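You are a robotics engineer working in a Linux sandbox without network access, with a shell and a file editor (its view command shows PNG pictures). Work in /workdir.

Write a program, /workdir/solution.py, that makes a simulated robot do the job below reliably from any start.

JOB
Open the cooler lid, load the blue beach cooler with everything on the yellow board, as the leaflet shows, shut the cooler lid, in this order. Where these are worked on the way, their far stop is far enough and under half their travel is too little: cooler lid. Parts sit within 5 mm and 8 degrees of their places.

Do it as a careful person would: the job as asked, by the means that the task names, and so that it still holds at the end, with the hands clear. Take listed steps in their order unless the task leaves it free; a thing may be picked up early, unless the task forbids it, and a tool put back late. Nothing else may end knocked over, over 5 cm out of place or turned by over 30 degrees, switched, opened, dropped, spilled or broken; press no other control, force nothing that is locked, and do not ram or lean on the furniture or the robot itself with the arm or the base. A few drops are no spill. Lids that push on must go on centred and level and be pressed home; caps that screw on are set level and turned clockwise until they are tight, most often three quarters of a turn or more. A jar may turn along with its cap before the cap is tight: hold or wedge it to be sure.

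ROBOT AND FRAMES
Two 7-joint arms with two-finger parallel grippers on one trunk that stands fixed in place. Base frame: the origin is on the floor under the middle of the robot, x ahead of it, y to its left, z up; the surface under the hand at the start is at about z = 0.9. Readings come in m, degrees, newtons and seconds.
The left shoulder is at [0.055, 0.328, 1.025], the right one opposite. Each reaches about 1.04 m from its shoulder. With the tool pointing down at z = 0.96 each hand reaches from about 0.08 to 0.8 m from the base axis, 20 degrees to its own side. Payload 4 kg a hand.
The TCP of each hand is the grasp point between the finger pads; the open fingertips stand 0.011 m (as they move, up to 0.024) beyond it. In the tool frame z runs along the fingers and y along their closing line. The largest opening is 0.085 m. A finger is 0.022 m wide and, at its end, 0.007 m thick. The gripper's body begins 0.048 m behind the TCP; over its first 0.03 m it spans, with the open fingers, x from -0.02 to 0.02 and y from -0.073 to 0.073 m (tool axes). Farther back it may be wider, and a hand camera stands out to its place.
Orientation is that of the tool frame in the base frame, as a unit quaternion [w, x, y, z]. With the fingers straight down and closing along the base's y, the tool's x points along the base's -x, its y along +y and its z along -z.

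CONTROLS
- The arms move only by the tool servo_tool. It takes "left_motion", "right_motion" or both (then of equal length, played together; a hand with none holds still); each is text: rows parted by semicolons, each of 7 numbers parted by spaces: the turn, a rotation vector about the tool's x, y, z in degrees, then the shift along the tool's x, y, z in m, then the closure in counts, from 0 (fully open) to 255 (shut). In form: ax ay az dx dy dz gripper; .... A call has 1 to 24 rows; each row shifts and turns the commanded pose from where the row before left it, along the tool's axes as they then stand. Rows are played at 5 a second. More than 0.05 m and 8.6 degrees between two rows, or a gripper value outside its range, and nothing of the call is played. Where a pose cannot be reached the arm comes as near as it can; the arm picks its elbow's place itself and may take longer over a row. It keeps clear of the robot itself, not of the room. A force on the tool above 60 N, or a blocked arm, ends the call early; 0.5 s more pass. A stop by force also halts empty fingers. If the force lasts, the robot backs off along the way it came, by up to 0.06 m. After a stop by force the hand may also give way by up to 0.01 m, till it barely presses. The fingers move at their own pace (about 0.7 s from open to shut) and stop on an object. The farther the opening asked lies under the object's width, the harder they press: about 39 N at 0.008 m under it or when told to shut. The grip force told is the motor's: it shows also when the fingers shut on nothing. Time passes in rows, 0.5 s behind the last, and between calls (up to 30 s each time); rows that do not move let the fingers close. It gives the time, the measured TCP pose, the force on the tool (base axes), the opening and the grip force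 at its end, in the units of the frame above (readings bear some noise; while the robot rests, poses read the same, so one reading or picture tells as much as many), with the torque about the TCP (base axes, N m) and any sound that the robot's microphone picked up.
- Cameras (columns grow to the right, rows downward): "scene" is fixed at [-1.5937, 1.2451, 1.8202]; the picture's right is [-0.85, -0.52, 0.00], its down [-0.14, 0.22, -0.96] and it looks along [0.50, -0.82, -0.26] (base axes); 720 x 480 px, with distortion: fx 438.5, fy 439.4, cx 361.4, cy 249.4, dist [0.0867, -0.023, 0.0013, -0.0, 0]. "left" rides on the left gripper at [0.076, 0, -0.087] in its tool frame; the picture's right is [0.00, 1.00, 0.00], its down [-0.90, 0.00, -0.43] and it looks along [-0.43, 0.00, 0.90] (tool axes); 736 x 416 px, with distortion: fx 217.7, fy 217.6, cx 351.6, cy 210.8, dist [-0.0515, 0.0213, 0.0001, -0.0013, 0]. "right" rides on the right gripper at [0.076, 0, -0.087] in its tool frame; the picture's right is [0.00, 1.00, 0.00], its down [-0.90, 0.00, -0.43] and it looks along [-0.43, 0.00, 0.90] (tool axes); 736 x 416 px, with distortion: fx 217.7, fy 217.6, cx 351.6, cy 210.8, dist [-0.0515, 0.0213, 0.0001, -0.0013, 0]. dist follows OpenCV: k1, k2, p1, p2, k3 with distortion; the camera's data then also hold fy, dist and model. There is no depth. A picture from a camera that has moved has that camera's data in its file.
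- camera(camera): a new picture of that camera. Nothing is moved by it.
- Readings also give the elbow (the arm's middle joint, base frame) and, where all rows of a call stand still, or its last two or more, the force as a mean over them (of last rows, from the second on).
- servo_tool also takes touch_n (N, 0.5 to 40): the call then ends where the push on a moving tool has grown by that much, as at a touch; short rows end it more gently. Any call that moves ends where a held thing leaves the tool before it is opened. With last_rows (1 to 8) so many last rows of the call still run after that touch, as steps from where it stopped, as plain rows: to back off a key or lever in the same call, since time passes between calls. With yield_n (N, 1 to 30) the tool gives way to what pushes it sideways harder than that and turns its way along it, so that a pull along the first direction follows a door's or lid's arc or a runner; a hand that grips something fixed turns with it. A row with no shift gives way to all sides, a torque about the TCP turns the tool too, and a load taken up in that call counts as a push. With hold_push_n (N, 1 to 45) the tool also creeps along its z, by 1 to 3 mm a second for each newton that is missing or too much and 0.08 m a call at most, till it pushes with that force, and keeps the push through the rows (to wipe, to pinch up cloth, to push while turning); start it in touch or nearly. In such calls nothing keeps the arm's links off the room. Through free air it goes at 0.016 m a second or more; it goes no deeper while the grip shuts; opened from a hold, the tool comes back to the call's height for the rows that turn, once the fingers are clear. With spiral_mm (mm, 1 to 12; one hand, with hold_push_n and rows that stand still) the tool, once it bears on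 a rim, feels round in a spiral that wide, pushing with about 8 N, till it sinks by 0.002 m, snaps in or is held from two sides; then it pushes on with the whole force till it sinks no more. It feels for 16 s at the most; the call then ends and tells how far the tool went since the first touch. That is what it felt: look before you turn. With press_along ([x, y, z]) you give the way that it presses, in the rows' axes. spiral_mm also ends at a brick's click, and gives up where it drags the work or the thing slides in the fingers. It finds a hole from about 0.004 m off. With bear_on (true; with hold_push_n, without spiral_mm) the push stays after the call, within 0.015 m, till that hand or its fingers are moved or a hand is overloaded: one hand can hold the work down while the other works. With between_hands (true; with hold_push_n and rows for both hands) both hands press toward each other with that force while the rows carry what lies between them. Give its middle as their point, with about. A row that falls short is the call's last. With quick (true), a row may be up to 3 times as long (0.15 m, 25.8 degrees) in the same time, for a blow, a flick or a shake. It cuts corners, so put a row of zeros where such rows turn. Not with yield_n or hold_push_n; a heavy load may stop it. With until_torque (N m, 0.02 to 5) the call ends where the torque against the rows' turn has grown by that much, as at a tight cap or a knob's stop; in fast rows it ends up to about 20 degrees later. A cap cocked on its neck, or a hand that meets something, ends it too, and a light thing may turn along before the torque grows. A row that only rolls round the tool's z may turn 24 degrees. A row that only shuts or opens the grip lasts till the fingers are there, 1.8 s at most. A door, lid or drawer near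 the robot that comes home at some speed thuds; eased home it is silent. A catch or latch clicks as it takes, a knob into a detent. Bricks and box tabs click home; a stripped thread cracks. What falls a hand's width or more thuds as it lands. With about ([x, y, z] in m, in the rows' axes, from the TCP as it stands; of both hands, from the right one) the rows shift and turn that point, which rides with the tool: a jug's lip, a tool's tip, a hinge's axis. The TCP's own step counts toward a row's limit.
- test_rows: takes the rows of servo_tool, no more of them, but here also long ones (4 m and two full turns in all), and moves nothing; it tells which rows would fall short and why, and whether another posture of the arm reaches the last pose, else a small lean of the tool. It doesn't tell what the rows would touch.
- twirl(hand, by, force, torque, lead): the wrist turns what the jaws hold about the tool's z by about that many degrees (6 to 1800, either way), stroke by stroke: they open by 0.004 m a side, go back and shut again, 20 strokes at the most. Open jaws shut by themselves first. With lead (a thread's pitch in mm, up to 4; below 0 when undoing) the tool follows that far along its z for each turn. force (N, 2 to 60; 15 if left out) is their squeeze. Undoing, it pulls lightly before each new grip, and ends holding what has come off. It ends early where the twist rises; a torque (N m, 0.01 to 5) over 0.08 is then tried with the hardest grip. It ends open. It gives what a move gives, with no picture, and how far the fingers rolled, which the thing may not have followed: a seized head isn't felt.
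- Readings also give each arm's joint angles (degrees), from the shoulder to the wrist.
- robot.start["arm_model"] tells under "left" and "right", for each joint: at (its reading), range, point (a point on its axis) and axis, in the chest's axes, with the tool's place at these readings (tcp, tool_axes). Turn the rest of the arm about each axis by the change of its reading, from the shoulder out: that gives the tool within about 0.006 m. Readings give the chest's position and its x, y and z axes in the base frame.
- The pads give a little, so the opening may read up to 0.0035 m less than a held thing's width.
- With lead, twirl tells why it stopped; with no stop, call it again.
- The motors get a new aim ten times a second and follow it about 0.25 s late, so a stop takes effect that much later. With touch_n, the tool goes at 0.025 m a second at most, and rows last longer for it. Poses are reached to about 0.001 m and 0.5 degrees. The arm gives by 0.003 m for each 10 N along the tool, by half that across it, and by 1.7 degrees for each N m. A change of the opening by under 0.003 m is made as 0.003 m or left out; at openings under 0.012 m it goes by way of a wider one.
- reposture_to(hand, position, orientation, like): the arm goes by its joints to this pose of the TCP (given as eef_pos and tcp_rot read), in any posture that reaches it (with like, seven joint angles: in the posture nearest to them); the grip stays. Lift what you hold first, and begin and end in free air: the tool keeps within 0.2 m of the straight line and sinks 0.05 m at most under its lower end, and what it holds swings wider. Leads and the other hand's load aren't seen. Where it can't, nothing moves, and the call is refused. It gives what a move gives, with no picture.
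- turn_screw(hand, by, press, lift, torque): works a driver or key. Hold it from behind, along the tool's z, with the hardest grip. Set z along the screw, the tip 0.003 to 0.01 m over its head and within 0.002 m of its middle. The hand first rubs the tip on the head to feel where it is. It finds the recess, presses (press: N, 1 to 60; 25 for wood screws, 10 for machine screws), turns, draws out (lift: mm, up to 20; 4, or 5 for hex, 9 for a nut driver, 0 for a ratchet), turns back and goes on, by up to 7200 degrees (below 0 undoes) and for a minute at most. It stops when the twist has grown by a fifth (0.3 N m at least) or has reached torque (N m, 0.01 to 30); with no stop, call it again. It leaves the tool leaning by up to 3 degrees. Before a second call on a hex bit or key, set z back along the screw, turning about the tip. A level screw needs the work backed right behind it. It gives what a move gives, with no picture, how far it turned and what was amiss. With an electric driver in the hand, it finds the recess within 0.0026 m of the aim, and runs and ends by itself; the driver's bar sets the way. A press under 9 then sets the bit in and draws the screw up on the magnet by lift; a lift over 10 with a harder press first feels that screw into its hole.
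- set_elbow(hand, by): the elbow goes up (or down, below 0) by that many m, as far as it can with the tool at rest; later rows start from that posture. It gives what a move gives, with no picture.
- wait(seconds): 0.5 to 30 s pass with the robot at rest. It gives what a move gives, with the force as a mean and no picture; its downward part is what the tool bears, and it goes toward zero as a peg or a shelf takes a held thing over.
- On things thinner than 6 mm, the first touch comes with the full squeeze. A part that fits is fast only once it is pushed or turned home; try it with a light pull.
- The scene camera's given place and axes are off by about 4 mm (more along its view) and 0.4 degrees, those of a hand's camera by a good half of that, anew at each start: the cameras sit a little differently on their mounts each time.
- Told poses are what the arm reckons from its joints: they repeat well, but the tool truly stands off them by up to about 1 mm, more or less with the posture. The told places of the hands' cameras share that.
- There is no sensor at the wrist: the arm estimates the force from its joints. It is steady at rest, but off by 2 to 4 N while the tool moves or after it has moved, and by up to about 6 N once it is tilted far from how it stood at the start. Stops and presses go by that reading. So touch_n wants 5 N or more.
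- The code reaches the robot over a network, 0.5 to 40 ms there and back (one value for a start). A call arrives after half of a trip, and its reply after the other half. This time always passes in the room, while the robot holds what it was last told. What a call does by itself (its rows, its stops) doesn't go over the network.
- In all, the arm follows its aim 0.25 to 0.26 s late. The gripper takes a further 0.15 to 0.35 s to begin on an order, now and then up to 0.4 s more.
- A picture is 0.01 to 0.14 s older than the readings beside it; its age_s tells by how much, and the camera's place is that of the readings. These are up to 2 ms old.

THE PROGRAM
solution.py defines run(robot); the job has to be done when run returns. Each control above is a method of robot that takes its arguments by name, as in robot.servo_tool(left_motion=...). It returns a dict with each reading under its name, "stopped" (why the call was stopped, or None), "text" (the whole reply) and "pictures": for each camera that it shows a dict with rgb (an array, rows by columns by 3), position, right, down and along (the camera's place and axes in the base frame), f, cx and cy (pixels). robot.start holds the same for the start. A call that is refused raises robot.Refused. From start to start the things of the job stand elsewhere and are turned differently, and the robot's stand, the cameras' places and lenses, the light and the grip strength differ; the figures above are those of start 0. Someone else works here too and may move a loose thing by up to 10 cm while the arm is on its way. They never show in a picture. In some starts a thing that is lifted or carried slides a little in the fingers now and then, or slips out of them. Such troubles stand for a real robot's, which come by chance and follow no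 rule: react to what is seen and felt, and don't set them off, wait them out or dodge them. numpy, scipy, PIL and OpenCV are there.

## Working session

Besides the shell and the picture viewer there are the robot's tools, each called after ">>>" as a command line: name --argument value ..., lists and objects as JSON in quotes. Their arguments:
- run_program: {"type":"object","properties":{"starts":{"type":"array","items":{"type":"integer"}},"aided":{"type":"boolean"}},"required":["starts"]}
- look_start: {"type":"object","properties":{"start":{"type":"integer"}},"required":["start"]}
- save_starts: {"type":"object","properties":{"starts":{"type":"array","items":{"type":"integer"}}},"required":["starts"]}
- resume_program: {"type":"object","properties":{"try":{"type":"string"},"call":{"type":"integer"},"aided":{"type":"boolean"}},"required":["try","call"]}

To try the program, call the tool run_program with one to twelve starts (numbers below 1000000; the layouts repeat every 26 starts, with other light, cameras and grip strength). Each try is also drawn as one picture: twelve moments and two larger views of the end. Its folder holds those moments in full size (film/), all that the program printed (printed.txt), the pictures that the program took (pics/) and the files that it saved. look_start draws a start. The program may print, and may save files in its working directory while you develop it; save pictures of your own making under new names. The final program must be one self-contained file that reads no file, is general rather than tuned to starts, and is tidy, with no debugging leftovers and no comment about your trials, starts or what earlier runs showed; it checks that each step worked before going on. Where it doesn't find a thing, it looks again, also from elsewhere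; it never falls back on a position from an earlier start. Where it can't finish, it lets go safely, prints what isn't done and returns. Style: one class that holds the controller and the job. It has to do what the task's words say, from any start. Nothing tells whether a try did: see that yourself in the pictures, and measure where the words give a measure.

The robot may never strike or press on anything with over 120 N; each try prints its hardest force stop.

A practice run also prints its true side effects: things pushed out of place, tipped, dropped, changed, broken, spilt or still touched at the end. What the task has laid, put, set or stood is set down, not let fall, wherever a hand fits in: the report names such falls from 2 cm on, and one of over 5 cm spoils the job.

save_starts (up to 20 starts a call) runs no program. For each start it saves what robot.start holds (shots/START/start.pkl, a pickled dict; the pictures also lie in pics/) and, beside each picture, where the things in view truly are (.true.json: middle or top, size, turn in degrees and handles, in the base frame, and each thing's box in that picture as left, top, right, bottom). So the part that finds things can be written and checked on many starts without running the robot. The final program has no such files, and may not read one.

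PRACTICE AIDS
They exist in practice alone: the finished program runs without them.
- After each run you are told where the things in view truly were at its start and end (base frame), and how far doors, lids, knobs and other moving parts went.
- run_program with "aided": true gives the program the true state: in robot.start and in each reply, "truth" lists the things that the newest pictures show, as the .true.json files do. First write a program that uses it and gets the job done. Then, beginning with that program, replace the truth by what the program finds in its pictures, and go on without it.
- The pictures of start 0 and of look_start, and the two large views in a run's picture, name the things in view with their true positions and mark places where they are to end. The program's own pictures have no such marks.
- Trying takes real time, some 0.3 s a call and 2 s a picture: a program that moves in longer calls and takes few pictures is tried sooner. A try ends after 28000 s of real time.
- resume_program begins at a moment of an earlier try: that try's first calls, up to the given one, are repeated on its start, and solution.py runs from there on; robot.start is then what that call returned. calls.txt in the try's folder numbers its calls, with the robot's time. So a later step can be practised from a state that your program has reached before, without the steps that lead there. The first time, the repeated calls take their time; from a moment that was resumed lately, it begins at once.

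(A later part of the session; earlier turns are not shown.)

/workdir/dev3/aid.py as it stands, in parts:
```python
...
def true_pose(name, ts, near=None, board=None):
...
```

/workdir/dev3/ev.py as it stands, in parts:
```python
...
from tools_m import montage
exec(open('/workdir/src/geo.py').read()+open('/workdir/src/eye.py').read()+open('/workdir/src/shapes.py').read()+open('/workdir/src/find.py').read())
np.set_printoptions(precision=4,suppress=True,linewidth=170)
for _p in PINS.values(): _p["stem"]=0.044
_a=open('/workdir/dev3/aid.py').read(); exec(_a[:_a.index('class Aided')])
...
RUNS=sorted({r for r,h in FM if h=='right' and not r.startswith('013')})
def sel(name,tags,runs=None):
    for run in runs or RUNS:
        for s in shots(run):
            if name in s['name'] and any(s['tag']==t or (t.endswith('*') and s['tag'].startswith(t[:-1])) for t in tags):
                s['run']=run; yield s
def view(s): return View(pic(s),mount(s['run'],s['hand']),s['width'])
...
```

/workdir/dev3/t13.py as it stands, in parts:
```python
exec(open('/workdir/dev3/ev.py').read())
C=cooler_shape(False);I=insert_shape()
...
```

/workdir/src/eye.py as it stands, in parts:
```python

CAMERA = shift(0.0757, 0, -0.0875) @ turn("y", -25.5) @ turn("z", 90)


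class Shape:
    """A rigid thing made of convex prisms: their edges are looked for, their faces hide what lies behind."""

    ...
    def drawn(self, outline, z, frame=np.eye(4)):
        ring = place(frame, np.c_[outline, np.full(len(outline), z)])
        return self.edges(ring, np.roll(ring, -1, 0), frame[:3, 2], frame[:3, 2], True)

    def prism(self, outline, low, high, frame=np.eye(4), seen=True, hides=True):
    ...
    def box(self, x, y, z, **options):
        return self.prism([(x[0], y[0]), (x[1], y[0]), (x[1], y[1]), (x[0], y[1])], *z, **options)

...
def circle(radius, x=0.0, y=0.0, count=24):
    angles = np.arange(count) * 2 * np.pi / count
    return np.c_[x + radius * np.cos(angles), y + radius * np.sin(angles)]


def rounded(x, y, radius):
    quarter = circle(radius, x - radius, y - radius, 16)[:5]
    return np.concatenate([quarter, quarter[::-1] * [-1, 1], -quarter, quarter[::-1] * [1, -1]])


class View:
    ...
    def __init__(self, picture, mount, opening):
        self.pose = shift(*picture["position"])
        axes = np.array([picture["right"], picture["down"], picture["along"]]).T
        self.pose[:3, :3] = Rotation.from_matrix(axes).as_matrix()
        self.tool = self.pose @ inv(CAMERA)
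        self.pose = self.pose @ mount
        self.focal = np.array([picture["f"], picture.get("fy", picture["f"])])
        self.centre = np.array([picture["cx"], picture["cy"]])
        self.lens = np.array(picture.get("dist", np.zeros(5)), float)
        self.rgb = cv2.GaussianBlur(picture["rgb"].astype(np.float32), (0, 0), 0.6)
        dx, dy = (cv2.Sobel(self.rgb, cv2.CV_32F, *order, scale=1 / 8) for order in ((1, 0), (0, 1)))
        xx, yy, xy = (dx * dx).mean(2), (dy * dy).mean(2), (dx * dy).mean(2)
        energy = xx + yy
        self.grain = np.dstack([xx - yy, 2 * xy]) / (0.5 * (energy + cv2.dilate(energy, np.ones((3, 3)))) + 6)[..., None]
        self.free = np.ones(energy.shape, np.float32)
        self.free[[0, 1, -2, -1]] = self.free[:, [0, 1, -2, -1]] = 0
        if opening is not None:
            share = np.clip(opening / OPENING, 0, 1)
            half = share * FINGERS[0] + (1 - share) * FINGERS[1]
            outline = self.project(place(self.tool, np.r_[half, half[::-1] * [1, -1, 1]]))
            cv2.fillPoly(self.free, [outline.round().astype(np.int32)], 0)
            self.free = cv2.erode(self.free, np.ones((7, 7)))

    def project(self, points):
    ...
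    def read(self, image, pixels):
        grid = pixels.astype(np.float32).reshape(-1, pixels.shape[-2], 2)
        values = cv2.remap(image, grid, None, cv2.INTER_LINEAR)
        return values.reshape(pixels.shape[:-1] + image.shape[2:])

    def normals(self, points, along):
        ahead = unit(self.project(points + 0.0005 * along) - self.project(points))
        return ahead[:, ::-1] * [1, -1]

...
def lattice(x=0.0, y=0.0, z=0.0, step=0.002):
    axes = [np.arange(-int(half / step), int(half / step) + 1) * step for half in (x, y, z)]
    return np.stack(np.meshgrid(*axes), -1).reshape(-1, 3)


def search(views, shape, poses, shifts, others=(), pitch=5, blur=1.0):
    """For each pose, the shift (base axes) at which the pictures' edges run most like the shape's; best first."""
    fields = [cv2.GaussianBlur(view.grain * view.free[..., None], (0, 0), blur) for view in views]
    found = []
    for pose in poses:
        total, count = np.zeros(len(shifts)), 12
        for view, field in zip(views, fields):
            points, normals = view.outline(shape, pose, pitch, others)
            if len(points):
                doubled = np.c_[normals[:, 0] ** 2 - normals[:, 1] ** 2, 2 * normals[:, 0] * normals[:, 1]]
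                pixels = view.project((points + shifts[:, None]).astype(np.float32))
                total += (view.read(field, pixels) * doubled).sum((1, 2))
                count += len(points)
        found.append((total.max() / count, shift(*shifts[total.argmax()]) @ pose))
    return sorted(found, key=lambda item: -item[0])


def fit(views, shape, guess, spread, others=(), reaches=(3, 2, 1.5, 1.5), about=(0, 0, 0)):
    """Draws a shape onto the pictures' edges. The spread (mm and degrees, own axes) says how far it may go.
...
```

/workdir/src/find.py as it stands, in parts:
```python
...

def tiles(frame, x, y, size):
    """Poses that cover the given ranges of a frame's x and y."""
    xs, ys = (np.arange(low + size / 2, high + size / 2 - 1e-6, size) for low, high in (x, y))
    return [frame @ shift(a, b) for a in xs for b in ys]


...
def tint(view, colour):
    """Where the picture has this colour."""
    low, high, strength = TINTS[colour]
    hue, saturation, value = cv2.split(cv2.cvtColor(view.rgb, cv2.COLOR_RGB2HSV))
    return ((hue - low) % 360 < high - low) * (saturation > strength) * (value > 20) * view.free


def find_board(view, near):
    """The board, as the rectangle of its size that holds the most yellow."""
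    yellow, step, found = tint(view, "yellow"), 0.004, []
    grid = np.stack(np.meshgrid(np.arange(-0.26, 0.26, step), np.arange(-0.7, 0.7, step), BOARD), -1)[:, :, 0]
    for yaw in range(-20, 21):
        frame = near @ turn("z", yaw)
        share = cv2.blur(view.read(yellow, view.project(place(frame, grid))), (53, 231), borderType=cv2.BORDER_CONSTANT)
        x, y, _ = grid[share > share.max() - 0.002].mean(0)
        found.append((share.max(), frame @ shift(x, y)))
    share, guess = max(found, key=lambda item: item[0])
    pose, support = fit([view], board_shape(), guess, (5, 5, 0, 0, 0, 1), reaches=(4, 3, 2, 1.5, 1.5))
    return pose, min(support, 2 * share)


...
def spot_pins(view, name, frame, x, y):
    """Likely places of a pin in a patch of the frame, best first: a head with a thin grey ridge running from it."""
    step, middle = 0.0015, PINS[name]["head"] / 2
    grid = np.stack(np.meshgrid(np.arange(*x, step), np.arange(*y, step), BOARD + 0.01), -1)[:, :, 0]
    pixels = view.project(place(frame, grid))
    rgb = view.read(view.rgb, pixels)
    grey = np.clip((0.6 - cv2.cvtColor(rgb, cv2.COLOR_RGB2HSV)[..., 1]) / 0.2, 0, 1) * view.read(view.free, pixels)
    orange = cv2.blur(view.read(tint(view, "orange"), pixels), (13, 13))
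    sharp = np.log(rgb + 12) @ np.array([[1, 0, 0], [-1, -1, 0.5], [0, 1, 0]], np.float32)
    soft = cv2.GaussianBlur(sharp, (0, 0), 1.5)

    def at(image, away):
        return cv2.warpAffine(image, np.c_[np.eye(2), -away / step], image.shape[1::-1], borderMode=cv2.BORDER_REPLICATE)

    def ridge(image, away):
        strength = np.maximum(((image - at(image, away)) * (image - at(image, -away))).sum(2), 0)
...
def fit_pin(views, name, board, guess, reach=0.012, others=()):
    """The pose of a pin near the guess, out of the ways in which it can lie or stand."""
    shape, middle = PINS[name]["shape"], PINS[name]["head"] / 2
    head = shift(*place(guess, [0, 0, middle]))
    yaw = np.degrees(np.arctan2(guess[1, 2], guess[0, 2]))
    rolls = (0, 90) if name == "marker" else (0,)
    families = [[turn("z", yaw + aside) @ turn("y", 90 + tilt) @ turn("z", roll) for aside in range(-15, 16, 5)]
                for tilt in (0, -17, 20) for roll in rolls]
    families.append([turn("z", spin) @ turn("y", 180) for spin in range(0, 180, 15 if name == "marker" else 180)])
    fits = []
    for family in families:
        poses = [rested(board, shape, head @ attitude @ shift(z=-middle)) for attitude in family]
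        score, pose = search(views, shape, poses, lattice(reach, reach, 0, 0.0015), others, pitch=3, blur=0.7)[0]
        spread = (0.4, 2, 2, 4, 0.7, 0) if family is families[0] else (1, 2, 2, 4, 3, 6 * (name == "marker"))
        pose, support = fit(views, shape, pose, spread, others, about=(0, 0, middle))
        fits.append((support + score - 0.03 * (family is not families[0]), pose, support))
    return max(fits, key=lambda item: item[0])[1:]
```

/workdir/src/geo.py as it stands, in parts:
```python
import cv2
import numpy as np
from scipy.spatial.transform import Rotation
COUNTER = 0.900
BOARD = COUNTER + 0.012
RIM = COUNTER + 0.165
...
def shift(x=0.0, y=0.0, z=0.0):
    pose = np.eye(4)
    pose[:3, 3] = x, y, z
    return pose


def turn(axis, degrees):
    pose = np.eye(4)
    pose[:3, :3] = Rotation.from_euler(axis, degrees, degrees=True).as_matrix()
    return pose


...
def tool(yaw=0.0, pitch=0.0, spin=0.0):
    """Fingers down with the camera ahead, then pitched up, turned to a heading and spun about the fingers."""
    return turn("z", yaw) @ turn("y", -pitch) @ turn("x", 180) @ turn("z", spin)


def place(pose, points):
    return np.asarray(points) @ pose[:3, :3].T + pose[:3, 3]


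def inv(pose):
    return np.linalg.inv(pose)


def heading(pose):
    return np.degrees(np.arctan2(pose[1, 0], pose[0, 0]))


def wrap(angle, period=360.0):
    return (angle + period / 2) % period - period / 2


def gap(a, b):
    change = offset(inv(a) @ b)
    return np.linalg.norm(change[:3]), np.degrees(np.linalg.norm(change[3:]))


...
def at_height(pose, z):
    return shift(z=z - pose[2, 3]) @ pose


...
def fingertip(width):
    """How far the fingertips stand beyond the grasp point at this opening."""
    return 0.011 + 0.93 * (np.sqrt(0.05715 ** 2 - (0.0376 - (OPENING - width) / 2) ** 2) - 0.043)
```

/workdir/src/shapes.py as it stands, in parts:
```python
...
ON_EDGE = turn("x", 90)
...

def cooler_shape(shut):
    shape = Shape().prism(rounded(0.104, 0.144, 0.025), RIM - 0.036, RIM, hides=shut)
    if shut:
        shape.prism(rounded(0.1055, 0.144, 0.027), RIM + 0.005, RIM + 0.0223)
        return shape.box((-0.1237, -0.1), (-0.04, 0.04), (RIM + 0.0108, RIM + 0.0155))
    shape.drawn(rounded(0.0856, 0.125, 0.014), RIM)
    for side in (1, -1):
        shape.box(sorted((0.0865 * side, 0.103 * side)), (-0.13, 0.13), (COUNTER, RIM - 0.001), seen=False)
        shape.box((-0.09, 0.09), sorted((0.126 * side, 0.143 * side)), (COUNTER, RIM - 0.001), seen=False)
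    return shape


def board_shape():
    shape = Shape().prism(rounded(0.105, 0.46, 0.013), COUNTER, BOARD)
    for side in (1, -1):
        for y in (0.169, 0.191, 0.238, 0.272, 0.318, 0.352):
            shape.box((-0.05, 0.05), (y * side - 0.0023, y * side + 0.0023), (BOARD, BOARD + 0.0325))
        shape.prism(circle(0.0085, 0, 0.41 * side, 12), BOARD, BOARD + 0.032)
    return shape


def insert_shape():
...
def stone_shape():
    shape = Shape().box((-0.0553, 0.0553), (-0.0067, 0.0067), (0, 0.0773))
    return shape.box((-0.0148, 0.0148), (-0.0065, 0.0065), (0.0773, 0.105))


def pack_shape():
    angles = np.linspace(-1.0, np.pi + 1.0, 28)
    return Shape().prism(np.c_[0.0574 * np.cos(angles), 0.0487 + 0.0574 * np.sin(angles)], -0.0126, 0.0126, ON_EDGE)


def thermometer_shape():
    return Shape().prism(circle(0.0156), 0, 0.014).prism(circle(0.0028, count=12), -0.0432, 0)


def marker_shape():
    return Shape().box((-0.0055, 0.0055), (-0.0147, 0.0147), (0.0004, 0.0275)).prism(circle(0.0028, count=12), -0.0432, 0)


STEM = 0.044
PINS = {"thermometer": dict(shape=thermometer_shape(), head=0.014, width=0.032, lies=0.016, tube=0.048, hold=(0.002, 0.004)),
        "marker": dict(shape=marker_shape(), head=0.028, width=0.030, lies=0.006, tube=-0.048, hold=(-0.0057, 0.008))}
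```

```bash
cd /workdir && for r in 018_start9 018_start12 017_start7; do grep " lid " runs/$r/log.txt | tail -5 | cut -c1-200; echo; done; grep -n "feel\|grip" runs/018_start9/log.txt | cut -c1-215 | head -40
```

```text
 470.1 lid r [ 0.585 -0.254  1.107] e [-0.8  0.1  0.3] F [8.7, 0.1, 1.2] w 0.0799 17.9 J [ 98  -1  84 120  59  14 -66] 
 470.8 lid r [ 0.584 -0.254  1.103] e [-1.3  0.1 -1.4] F [6.4, 0.2, 2.4] w 0.0799 17.6 J [ 97   2  85 120  50  11 -58] 
 471.7 lid r [ 0.584 -0.254  1.099] e [-1.3  0.1 -1.2] F [1.8, -1.4, 2.7] w 0.0799 17.4 J [ 94   3  84 120  41  10 -49] 
 472.6 lid r [ 0.583 -0.254  1.095] e [-1.5 -0.1 -0.7] F [-4.7, 1.3, 2.2] w 0.0799 18.1 J [ 91   4  82 121  40   9 -48] 
 473.3 lid r [ 0.583 -0.254  1.091] e [0.5 0.2 1. ] F [-6.0, 1.3, 3.1] w 0.0799 17.9 J [ 85   4  76 120  36   9 -45]  heard: click

 503.6 lid r [ 0.534 -0.156  1.107] e [-0.3  0.1 -0.1] F [5.9, 0.2, -2.8] w 0.0799 16.1 J [ 98   0  62 120  69  31 -89] 
 504.3 lid r [ 0.533 -0.156  1.103] e [-0.3  0.1 -0.1] F [4.5, 0.4, -4.2] w 0.0799 16.7 J [ 98   0  62 120  68  30 -89] 
 505.1 lid r [ 0.533 -0.156  1.099] e [-0.3  0.3  1. ] F [5.1, -0.6, -3.8] w 0.0799 16.6 J [ 98   1  62 120  68  30 -89] 
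 505.8 lid r [ 0.532 -0.156  1.095] e [-0.5  0.2 -0.7] F [2.6, -2.3, -1.8] w 0.0799 17.2 J [ 97   2  62 121  68  29 -89] 
 507.3 lid r [ 0.532 -0.156  1.091] e [-0.8  0.1 -0.4] F [3.0, 1.7, -2.1] w 0.0799 16.3 J [ 96   2  62 121  66  28 -87]  heard: click

       see open cooler lid [([0.614, -0.051, 0.982], -91.0, 0)]

13:  29.0 grip r [ 0.582 -0.255  1.085] e [0. 0. 0.] F [-0.5, 0.3, 2.5] w 0.0799 17.7 J [-30   6 -49 118  73  18 -80] 
15:  39.0 grip r [ 0.88  -0.254  1.282] e [0. 0. 0.] F [-0.6, -0.8, 2.4] w 0.0852 0.0 J [ -5  46 -54  30  59  60 -22] 
31:  56.8 feel r [ 0.408 -0.184  1.031] e [ 0.3  0.2 -0.7] F [-0.1, -0.7, 1.1] w 0.0403 0.1 J [-54  -4 -78 115   4  46 -22] 
32:  58.1 grip r [ 0.408 -0.183  1.031] e [0. 0. 0.] F [-3.3, 0.1, 4.0] w 0.0101 35.4 J [-54  -5 -77 115   4  46 -22] 
43:  69.9 feel r [ 0.699 -0.253  1.164] e [-0.4  2.1 -0.4] F [0.3, -0.5, -4.4] w 0.0101 36.1 J [-10  39 -54  44  42  88 -24] 
44:  76.1 feel r [ 0.699 -0.253  1.035] e [-0.3 -0.8  2.3] F [-1.3, -1.4, -0.2] w 0.0101 35.9 J [-18  41 -54  68  45  67 -35] 
45:  78.1 grip r [ 0.698 -0.254  1.037] e [0. 0. 0.] F [-0.4, -1.1, 0.4] w 0.0403 0.0 J [-18  41 -54  68  45  67 -35] 
47:  81.3 grip r [ 0.64  -0.254  1.173] e [0. 0. 0.] F [-0.7, -0.4, 0.6] w 0.0847 0.1 J [-22  29 -60  63  38  78 -30] 
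56:  91.3 feel r [4.360e-01 1.000e-03 1.022e+00] e [ 0.4  0.1 -0.6] F [0.1, -1.4, 2.5] w 0.0547 0.1 J [-20  49 -90  94  41  60  19] 
57:  93.1 grip r [4.360e-01 1.000e-03 1.021e+00] e [0. 0. 0.] F [-0.9, -1.1, 2.6] w 0.0319 35.7 J [-20  49 -90  94  41  60  19] 
66: 104.0 feel r [ 0.706 -0.157  1.072] e [ 0.3 -0.8  0.1] F [-1.4, -1.4, -1.3] w 0.0319 35.5 J [ -9  63 -84  26  47 100  63] 
67: 105.7 feel r [ 0.708 -0.157  1.045] e [-0.3 -0.5  1.8] F [-1.3, -2.4, 1.2] w 0.0319 36.1 J [-10  65 -86  29  49  98  62] 
68: 107.0 grip r [ 0.708 -0.156  1.046] e [0. 0. 0.] F [-0.6, -2.5, 2.5] w 0.0504 0.0 J [-10  65 -86  29  49  98  62] 
71: 112.9 grip r [ 0.641 -0.255  1.175] e [0. 0. 0.] F [-0.8, 1.0, 0.7] w 0.0852 0.0 J [-24  32 -68  62  44  81 -33] 
80: 123.0 feel r [ 0.433 -0.337  1.022] e [ 0.  -0.3 -0.2] F [0.9, -1.5, 1.4] w 0.0552 0.2 J [-118  -27 -115   98    4   70  -91] 
81: 124.5 grip r [ 0.433 -0.338  1.022] e [0. 0. 0.] F [2.5, 0.6, 1.6] w 0.0319 35.7 J [-118  -27 -115   98    4   69  -92] 
90: 134.9 feel r [ 0.698 -0.355  1.073] e [-0.  -0.   0.2] F [-0.4, 0.0, -2.4] w 0.0319 36.2 J [-160  -56 -125   27  -16  101  -82] 
91: 137.9 feel r [ 0.704 -0.355  1.046] e [-1.2  0.1  5.4] F [0.1, -1.3, -1.0] w 0.0319 35.4 J [-162  -59 -125   22  -18  104  -82] stopped in row 2 (right hand): the force on the tool changed by as much as was aske
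92: 139.0 grip r [ 0.703 -0.354  1.052] e [0. 0. 0.] F [1.5, -0.9, -0.7] w 0.0504 0.1 J [-162  -59 -125   22  -18  104  -82] 
95: 145.0 grip r [ 0.641 -0.254  1.175] e [0. 0. 0.] F [0.2, -0.1, 0.9] w 0.0852 0.0 J [-150  -23 -141   63  -17   74    5] 
108: 162.7 feel r [ 0.409 -0.423  1.015] e [-0.   0.6 -1.2] F [-0.3, -1.0, 0.9] w 0.0552 0.0 J [ -8  -6  14 123 -12  40  30] 
109: 164.0 grip r [ 0.409 -0.422  1.014] e [0. 0. 0.] F [-0.7, -0.8, 1.0] w 0.0259 35.6 J [ -8  -5  15 123 -12  40  30] 
118: 176.5 feel r [ 0.683 -0.185  1.039] e [ 0.1 -0.6  1.8] F [0.4, -2.8, 4.0] w 0.0259 35.5 J [ 12  29  -2  75   1  52 -16] 
119: 178.3 grip r [ 0.683 -0.185  1.041] e [0. 0. 0.] F [-1.8, 0.3, 2.1] w 0.0305 0.0 J [ 12  29  -2  74   1  52 -16] 
122: 182.7 grip r [ 0.641 -0.255  1.175] e [0. 0. 0.] F [-1.5, 1.0, 0.2] w 0.0852 0.1 J [  9  20   0  64   4  72 -10] 
131: 190.8 feel r [0.413 0.167 1.015] e [-0.4  0.4 -1.2] F [-0.2, -1.0, 2.1] w 0.0552 0.1 J [ 61  36  -9  67  29  70 -76] 
132: 192.6 grip r [0.412 0.168 1.014] e [0. 0. 0.] F [-0.3, -0.6, 1.7] w 0.0259 35.9 J [ 61  36  -9  68  29  70 -76] 
141: 205.3 feel r [ 0.682 -0.218  1.039] e [-0.3 -1.1  1.5] F [2.7, -4.8, 1.5] w 0.0259 36.2 J [ 13  29   0  74   8  54 -17] 
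142: 206.7 grip r [ 0.682 -0.218  1.039] e [0. 0. 0.] F [0.0, -1.4, 1.4] w 0.0305 0.0 J [ 13  29   0  74   7  54 -17] 
145: 210.6 grip r [ 0.641 -0.254  1.175] e [0. 0. 0.] F [-1.2, 0.0, 1.5] w 0.0852 0.1 J [  9  20  -1  64   5  71 -10] 
154: 218.4 feel r [0.412 0.087 1.015] e [ 0.3  0.1 -0.6] F [-0.3, -0.6, 3.0] w 0.0552 0.0 J [ 52  26 -14  85  31  62 -77] 
155: 220.3 grip r [0.412 0.087 1.014] e [0. 0. 0.] F [-0.5, 0.2, 3.1] w 0.0259 35.8 J [ 52  26 -14  85  31  62 -77] 
164: 232.4 feel r [ 0.681 -0.323  1.04 ] e [ 0.5 -0.3  1.3] F [-1.3, -1.4, 3.0] w 0.0259 36.1 J [ 2 27 -3 77 12 53 -9] 
165: 233.6 grip r [ 0.681 -0.324  1.039] e [0. 0. 0.] F [-1.1, -2.3, 1.3] w 0.0305 0.1 J [  2  27  -3  77  12  52 -10] 
168: 237.9 grip r [ 0.641 -0.255  1.174] e [0. 0. 0.] F [-0.4, -0.8, 0.6] w 0.0852 0.1 J [  6  20  -6  63   6  72 -11] 
177: 245.5 feel r [ 0.408 -0.503  1.015] e [ 0.4  0.  -0.7] F [-1.2, 0.1, 1.4] w 0.0552 0.1 J [-16   0  23 118 -21  45  51] 
178: 246.6 grip r [ 0.408 -0.503  1.014] e [0. 0. 0.] F [-1.0, 0.1, 1.7] w 0.0259 36.0 J [-16   0  22 118 -21  45  51] 
187: 257.8 feel r [ 0.682 -0.291  1.039] e [0.6 0.6 1.8] F [-0.8, 0.5, 3.5] w 0.0259 35.5 J [ 8 27  6 77 -1 52 -4] 
188: 258.9 grip r [ 0.682 -0.29   1.039] e [0. 0. 0.] F [-0.3, -1.4, 2.6] w 0.0305 0.1 J [ 8 27  6 77 -2 52 -3] 
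191: 262.8 grip r [ 0.642 -0.253  1.174] e [0. 0. 0.] F [-0.9, -1.5, 0.8] w 0.0847 0.1 J [13 20  6 64  2 72 -8] 
```

```bash
cd /workdir && cp -r src src_old && python3 - <<'E'
s=open('src/eye.py').read()
s=s.replace('''def search(views, shape, poses, shifts, others=(), pitch=5, blur=1.0):
    """For each pose, the shift (base axes) at which the pictures' edges run most like the shape's; best first."""''',
'''def search(views, shape, poses, shifts, others=(), pitch=5, blur=1.0, toll=0.0):
    """For each pose, the shift (base axes) at which the pictures' edges run most like the shape's; best first.

    The toll is what each metre of shift takes off the score."""''')
s=s.replace('''        found.append((total.max() / count, shift(*shifts[total.argmax()]) @ pose))''','''        scores = total / count - toll * np.linalg.norm(shifts, axis=1)
        found.append((scores.max(), shift(*shifts[scores.argmax()]) @ pose))''')
s=s.replace('''        self.rgb = cv2.GaussianBlur(picture["rgb"].astype(np.float32), (0, 0), 0.6)
''','''        self.rgb = cv2.GaussianBlur(picture["rgb"].astype(np.float32), (0, 0), 0.6)
        self.hsv = cv2.cvtColor(self.rgb, cv2.COLOR_RGB2HSV)
''')
s=s.replace('''    def normals(self, points, along):''','''    def tint(self, colour):
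        """Where the picture has this colour."""
        first, last, least, most = TINTS[colour]
        hue, saturation, value = cv2.split(self.hsv)
        return ((hue - first) % 360 < last - first) * (least <= saturation) * (saturation <= most) * (value > 12) * self.free

    def normals(self, points, along):''')
s=s.replace('''CAMERA = shift(0.0757, 0, -0.0875) @ turn("y", -25.5) @ turn("z", 90)
''','''CAMERA = shift(0.0757, 0, -0.0875) @ turn("y", -25.5) @ turn("z", 90)
# Ranges of hue and of saturation.
TINTS = {"red": (-25, 18, 0.45, 1), "orange": (0, 33, 0.55, 1), "yellow": (33, 62, 0.5, 1), "green": (66, 160, 0.35, 1),
         "blue": (195, 260, 0.3, 1), "grey": (0, 360, 0, 0.42)}
''')
open('src/eye.py','w').write(s)

s=open('src/shapes.py').read()
a=s.index('def cooler_shape'); b=s.index('def board_shape')
s=s[:a]+'''def lid_shape():
    shape = Shape().prism(rounded(0.1055, 0.144, 0.027), RIM + 0.005, RIM + 0.0223)
    return shape.box((-0.1237, -0.1), (-0.04, 0.04), (RIM + 0.0108, RIM + 0.0155))


def cooler_shape(shut):
    if shut:
        return lid_shape().prism(rounded(0.104, 0.144, 0.025), RIM - 0.036, RIM)
    shape = Shape().prism(rounded(0.104, 0.144, 0.025), RIM - 0.036, RIM, hides=False).drawn(rounded(0.0856, 0.125, 0.014), RIM)
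    for side in (1, -1):
        shape.box(sorted((0.0865 * side, 0.103 * side)), (-0.13, 0.13), (COUNTER, RIM - 0.001), seen=False)
        shape.box((-0.09, 0.09), sorted((0.126 * side, 0.143 * side)), (COUNTER, RIM - 0.001), seen=False)
    return shape


'''+s[b:]
s=s[:s.index('STEM = 0.044')]+'''@dataclass
class Part:
    shape: Shape
    colour: str
    spots: np.ndarray  # points of its top that show that colour
    seat: np.ndarray  # its place in the insert
    hold: np.ndarray  # the tool's pose in its frame as it is loaded
    width: float  # between the fingers
    holders: tuple = ()  # where along the board it may stand
    head: float = 0.0  # a pin's length above its stem


def stone(side):
    spots = [(x, 0, 0.105 if abs(x) < 0.015 else 0.078) for x in (-0.045, -0.03, -0.008, 0.008, 0.03, 0.045)]
    hold = shift(z=0.089) @ tool(90 * side, 28) @ shift(z=-fingertip(0.03))
    return Part(stone_shape(), "grey", spots, shift(0, 0.1095 * side, 0.02), hold, 0.031, (0.18 * side, -0.18 * side))


def pack(colour, y):
    spots = place(ON_EDGE, np.c_[circle(0.057, 0, 0.0487, 36)[5:14], np.zeros(9)])
    hold = shift(z=0.0485) @ tool(0, 24) @ shift(z=-0.036 - fingertip(0.026))
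    return Part(pack_shape(), colour, spots, shift(0, y, 0.02), hold, 0.026, (-0.335, -0.255, 0.255, 0.335))


def pin(shape, colour, tube, head, width, grasp):
    spots = [(0, y, head) for y in (-0.01, -0.005, 0, 0.005, 0.01)]
    hold = shift(*grasp) @ tool(0, 24, 180) @ shift(z=-fingertip(width))
    return Part(shape, colour, spots, shift(tube, 0, 0.099), hold, width, head=head)


# The leaflet's parts in the order of loading. A part's frame is under its foot, a pin's under its head.
PARTS = {
    "insert": Part(insert_shape(), "grey", [(x, 0, 0.122) for x in (-0.01, 0, 0.01)], np.eye(4),
                   shift(z=0.1) @ tool(0, 22) @ shift(z=0.004 - fingertip(0.01)), 0.01),
    "left stone": stone(1),
    "right stone": stone(-1),
    "yellow pack": pack("yellow", 0.0785),
    "blue pack": pack("blue", 0.0355),
    "green pack": pack("green", -0.0785),
    "red pack": pack("red", -0.0355),
    "thermometer": pin(thermometer_shape(), "grey", 0.048, 0.014, 0.032, (0.002, 0, 0.004)),
    "marker": pin(marker_shape(), "orange", -0.048, 0.028, 0.030, (-0.0057, 0, 0.008)),
}
OPEN_COOLER, SHUT_COOLER, LID, TRAY = cooler_shape(False), cooler_shape(True), lid_shape(), board_shape()
HINGE = shift(0.107, 0, RIM + 0.001)
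'''
open('src/shapes.py','w').write(s)

s=open('src/geo.py').read()
s=s.replace("import cv2\n","from dataclasses import dataclass\n\nimport cv2\n",1)
open('src/geo.py','w').write(s)

s=open('src/find.py').read()
a=s.index('def tiles'); b=s.index('def find_board')
s=s[:a]+'''def seek(view, shape, frame, x, y, yaws, step, spread, others=(), about=(0, 0, 0), count=2):
    """The best matches of a standing shape within x and y of the frame, as poses with their support."""
    xs, ys = (np.linspace(-half, half, 2 * int(np.ceil(half / 12 / step)) + 1)[1::2] for half in (x, y))
    poses = [frame @ shift(a, b) @ turn("z", yaw) for a in xs for b in ys for yaw in yaws]
    shifts = lattice(x / len(xs) + step / 2, y / len(ys) + step / 2, 0, step) @ frame[:3, :3].T
    found = search([view], shape, poses, shifts, others, pitch=4 if step < 0.003 else 8, blur=max(1.0, step / 0.0025))
    fits = [fit([view], shape, pose, spread, others, about=about) for _, pose in found[:count]]
    return sorted(fits, key=lambda item: -item[1])


def shade(view, part, pose):
    """How much of the part's top has its colour."""
    return view.read(view.tint(part.colour), view.project(place(pose, part.spots))).mean()


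def find_cooler(view, near, shut, x=0.012, y=0.012, others=()):
    shape = SHUT_COOLER if shut else OPEN_COOLER
    yaws, step = ((-3, 0, 3), 0.002) if x < 0.05 else (range(-24, 25, 6), 0.005)
    return seek(view, shape, at_height(near, 0), x, y, yaws, step, (4, 4, 1.5, 0, 0, 2), others, count=3)[0]


def find_lid(view, cooler):
    """How many degrees the lid stands open."""
    poses = [cooler @ HINGE @ turn("y", angle) @ inv(HINGE) for angle in range(0, 114, 2)]
    return gap(cooler, search([view], LID, poses, lattice(0.002, 0.002, 0.002), blur=1.5)[0][1])[1]


def find_standing(view, part, board, frame, x, y, yaws, step, count=2):
    """A part that stands on the board near the frame, or None."""
    spread = (3, 3, 2, 2, 2, 2) if not part.holders else (3, 2, 0.7, 1, 0.3, 1)
    fits = seek(view, part.shape, frame, x, y, yaws, step, spread, [(TRAY, board)], (0, 0, 0.05), count)
    return next((pose for pose, support in fits if support > 0.57 and shade(view, part, pose) > 0.65), None)


def find_held(view, part, guess):
    """The pose of a part that may have slid or swivelled between the pads, and its support."""
    grasp = place(inv(guess), view.tool[:3, 3])
    swivels = range(-12, 13, 3) if part.head else (0,)
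    poses = [view.tool @ turn("y", angle) @ inv(view.tool) @ guess for angle in swivels]
    found = search([view], part.shape, poses, lattice(0.009, 0, 0.012, 0.001) @ view.tool[:3, :3].T, pitch=3, blur=0.8, toll=10)
    closing = np.abs(guess[:3, :3].T @ view.tool[:3, 1])
    spread = np.r_[1.5 - 1.1 * closing, 0.4 + 2 * closing]
    return max((fit([view], part.shape, pose, spread, about=grasp) for _, pose in found[:3]), key=lambda item: item[1])


'''+s[b:]
s=s.replace('tint(view, "yellow")','view.tint("yellow")').replace('tint(view, "orange")','view.tint("orange")').replace("fit([view], board_shape(), guess, (5, 5, 0, 0, 0, 1)","fit([view], TRAY, guess, (5, 5, 0, 0, 0, 1)")
s=s.replace('PINS[name]["head"]','PARTS[name].head').replace('PINS[name]["shape"]','PARTS[name].shape')
open('src/find.py','w').write(s)
s=open('dev3/ev.py').read()
s=s.replace('for _p in PINS.values(): _p["stem"]=0.044','PINS={n:dict(stem=0.044) for n in ("thermometer","marker")}')
open('dev3/ev.py','w').write(s)
E
cat > dev3/t14.py <<'E'
exec(open('/workdir/dev3/ev.py').read())
def err(T,G,z=0): return np.r_[(place(T,[0,0,z])-place(G,[0,0,z]))*1000,wrap(heading(T)-heading(G),180)].round(1)
for run in RUNS:
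    s=next(sel('shut cooler',['far'],[run])); v=view(s); t=time.time()
    T,q=find_cooler(v,shift(0.65,-0.15),True,0.2,0.36); o=[run[9:],err(T,true_pose('shut cooler',s['truth'])),round(q,2),round(find_lid(v,T)),round(time.time()-t,1)]
    S=list(sel('board',['survey'],[run]))
    v=view(S[0]); B,q=find_board(v,T@shift(-.27,.07)); t=time.time()
    I=find_standing(v,PARTS['insert'],B,B@shift(z=BOARD),0.09,0.12,range(-90,90,4),0.003)
    o+=[err(I,true_pose('insert',S[0]['truth']),0.1) if I is not None else None,round(time.time()-t,1)]
    for s in (S[0],S[-1]):
        v=view(s); r=''
        for n,p in PARTS.items():
            if p.holders: r+=' '+''.join('x' if find_standing(v,p,B,B@shift(0,y,BOARD),0.02,0.006,(0,),0.001) is not None else '.' for y in p.holders)
        o.append(r)
    print(*o)
E
python3 dev3/t14.py
```

```text
0 [3.  0.8 3.2 0.2] 0.76 0 0.8 [2.3 0.2 0.8 0.4] 4.5  xx xx .x.. ...x ..x. x...  .. .. .x.. ...x ..x. x...
3 [ 0.1 -1.9  0.1  0. ] 0.75 0 0.7 [ 0.4 -1.4 -0.3  0.3] 4.1  xx xx .x.. ...x ..x. x...  .. .. .x.. ...x ..x. x...
6 [1.7 2.6 1.4 0.4] 0.73 0 0.7 [ 0.8  0.6 -0.1  0.5] 3.6  xx xx .x.. ...x ..x. x...  .. .. .x.. ...x ..x. x...
7 [-0.2 -0.   0.8  1.1] 0.73 0 0.7 [ 1.1 -0.2 -0.7 -0.2] 4.1  xx xx .x.. ...x ..x. x...  .. .. .x.. ...x ..x. x...
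10 [-0.7  0.7 -1.1  0.1] 0.78 0 0.8 [-1.3 -0.3 -0.4 -0.2] 3.7  xx xx .x.. ...x ..x. x...  .. .. .x.. ...x ..x. x...
11 [ 0.2 -0.5 -0.   0.3] 0.74 0 0.7 [ 0.8 -0.6 -0.6  0. ] 4.3  xx xx .x.. ...x ..x. x...  .. .. .x.. ...x ..x. x...
12 [ 0.5 -1.1  0.5  0.3] 0.76 0 0.7 [ 0.7 -0.9  0.1 -0.3] 4.0  xx xx .x.. ...x ..x. x...  .. .. .x.. ...x ..x. x...
13 [ 5.  -0.5 -0.3  0.9] 0.59 0 0.7 [ 2.  -0.2 -2.2 -0.5] 3.9  xx xx .x.. ...x ..x. x...  .. .. .x.. ...x ..x. x...
15 [ 0.4  2.3 -0.   0.1] 0.68 0 0.6 [ 0.4  0.8 -1.4 -0.1] 4.2  xx xx .x.. ...x ..x. x...  .. .. .x.. ...x ..x. x...
2 [ 2.7 -0.2  0.6 -0.1] 0.68 0 0.9 [ 1.6 -0.1 -0.6  0.2] 4.7  xx xx .x.. ...x ..x. x...  .. .. .x.. ...x ..x. x...
4 [ 1.1  0.5  0.7 -0.1] 0.77 0 0.8 [ 0.5  0.  -1.4  0.3] 4.5  xx xx .x.. ...x ..x. x...  .. .. .x.. ...x ..x. x...
5 [ 1.7 -0.3  1.2  0.2] 0.75 0 0.7 [ 2.1 -0.3  1.2 -0.5] 4.4  xx xx .x.. ...x ..x. x...  .. .. .x.. ...x ..x. x...
8 [ 0.3  0.6 -2.2  0.1] 0.77 0 0.8 [-0.4  0.1 -1.6  0.3] 4.0  xx xx .x.. ...x ..x. x...  xx xx .x.. ...x ..x. x...
9 [ 1.3 -0.2  0.6 -0. ] 0.71 0 0.6 [ 0.9  1.3 -0.7 -0. ] 3.7  xx xx .x.. ...x ..x. x...  .. .. .x.. ...x ..x. x...
```

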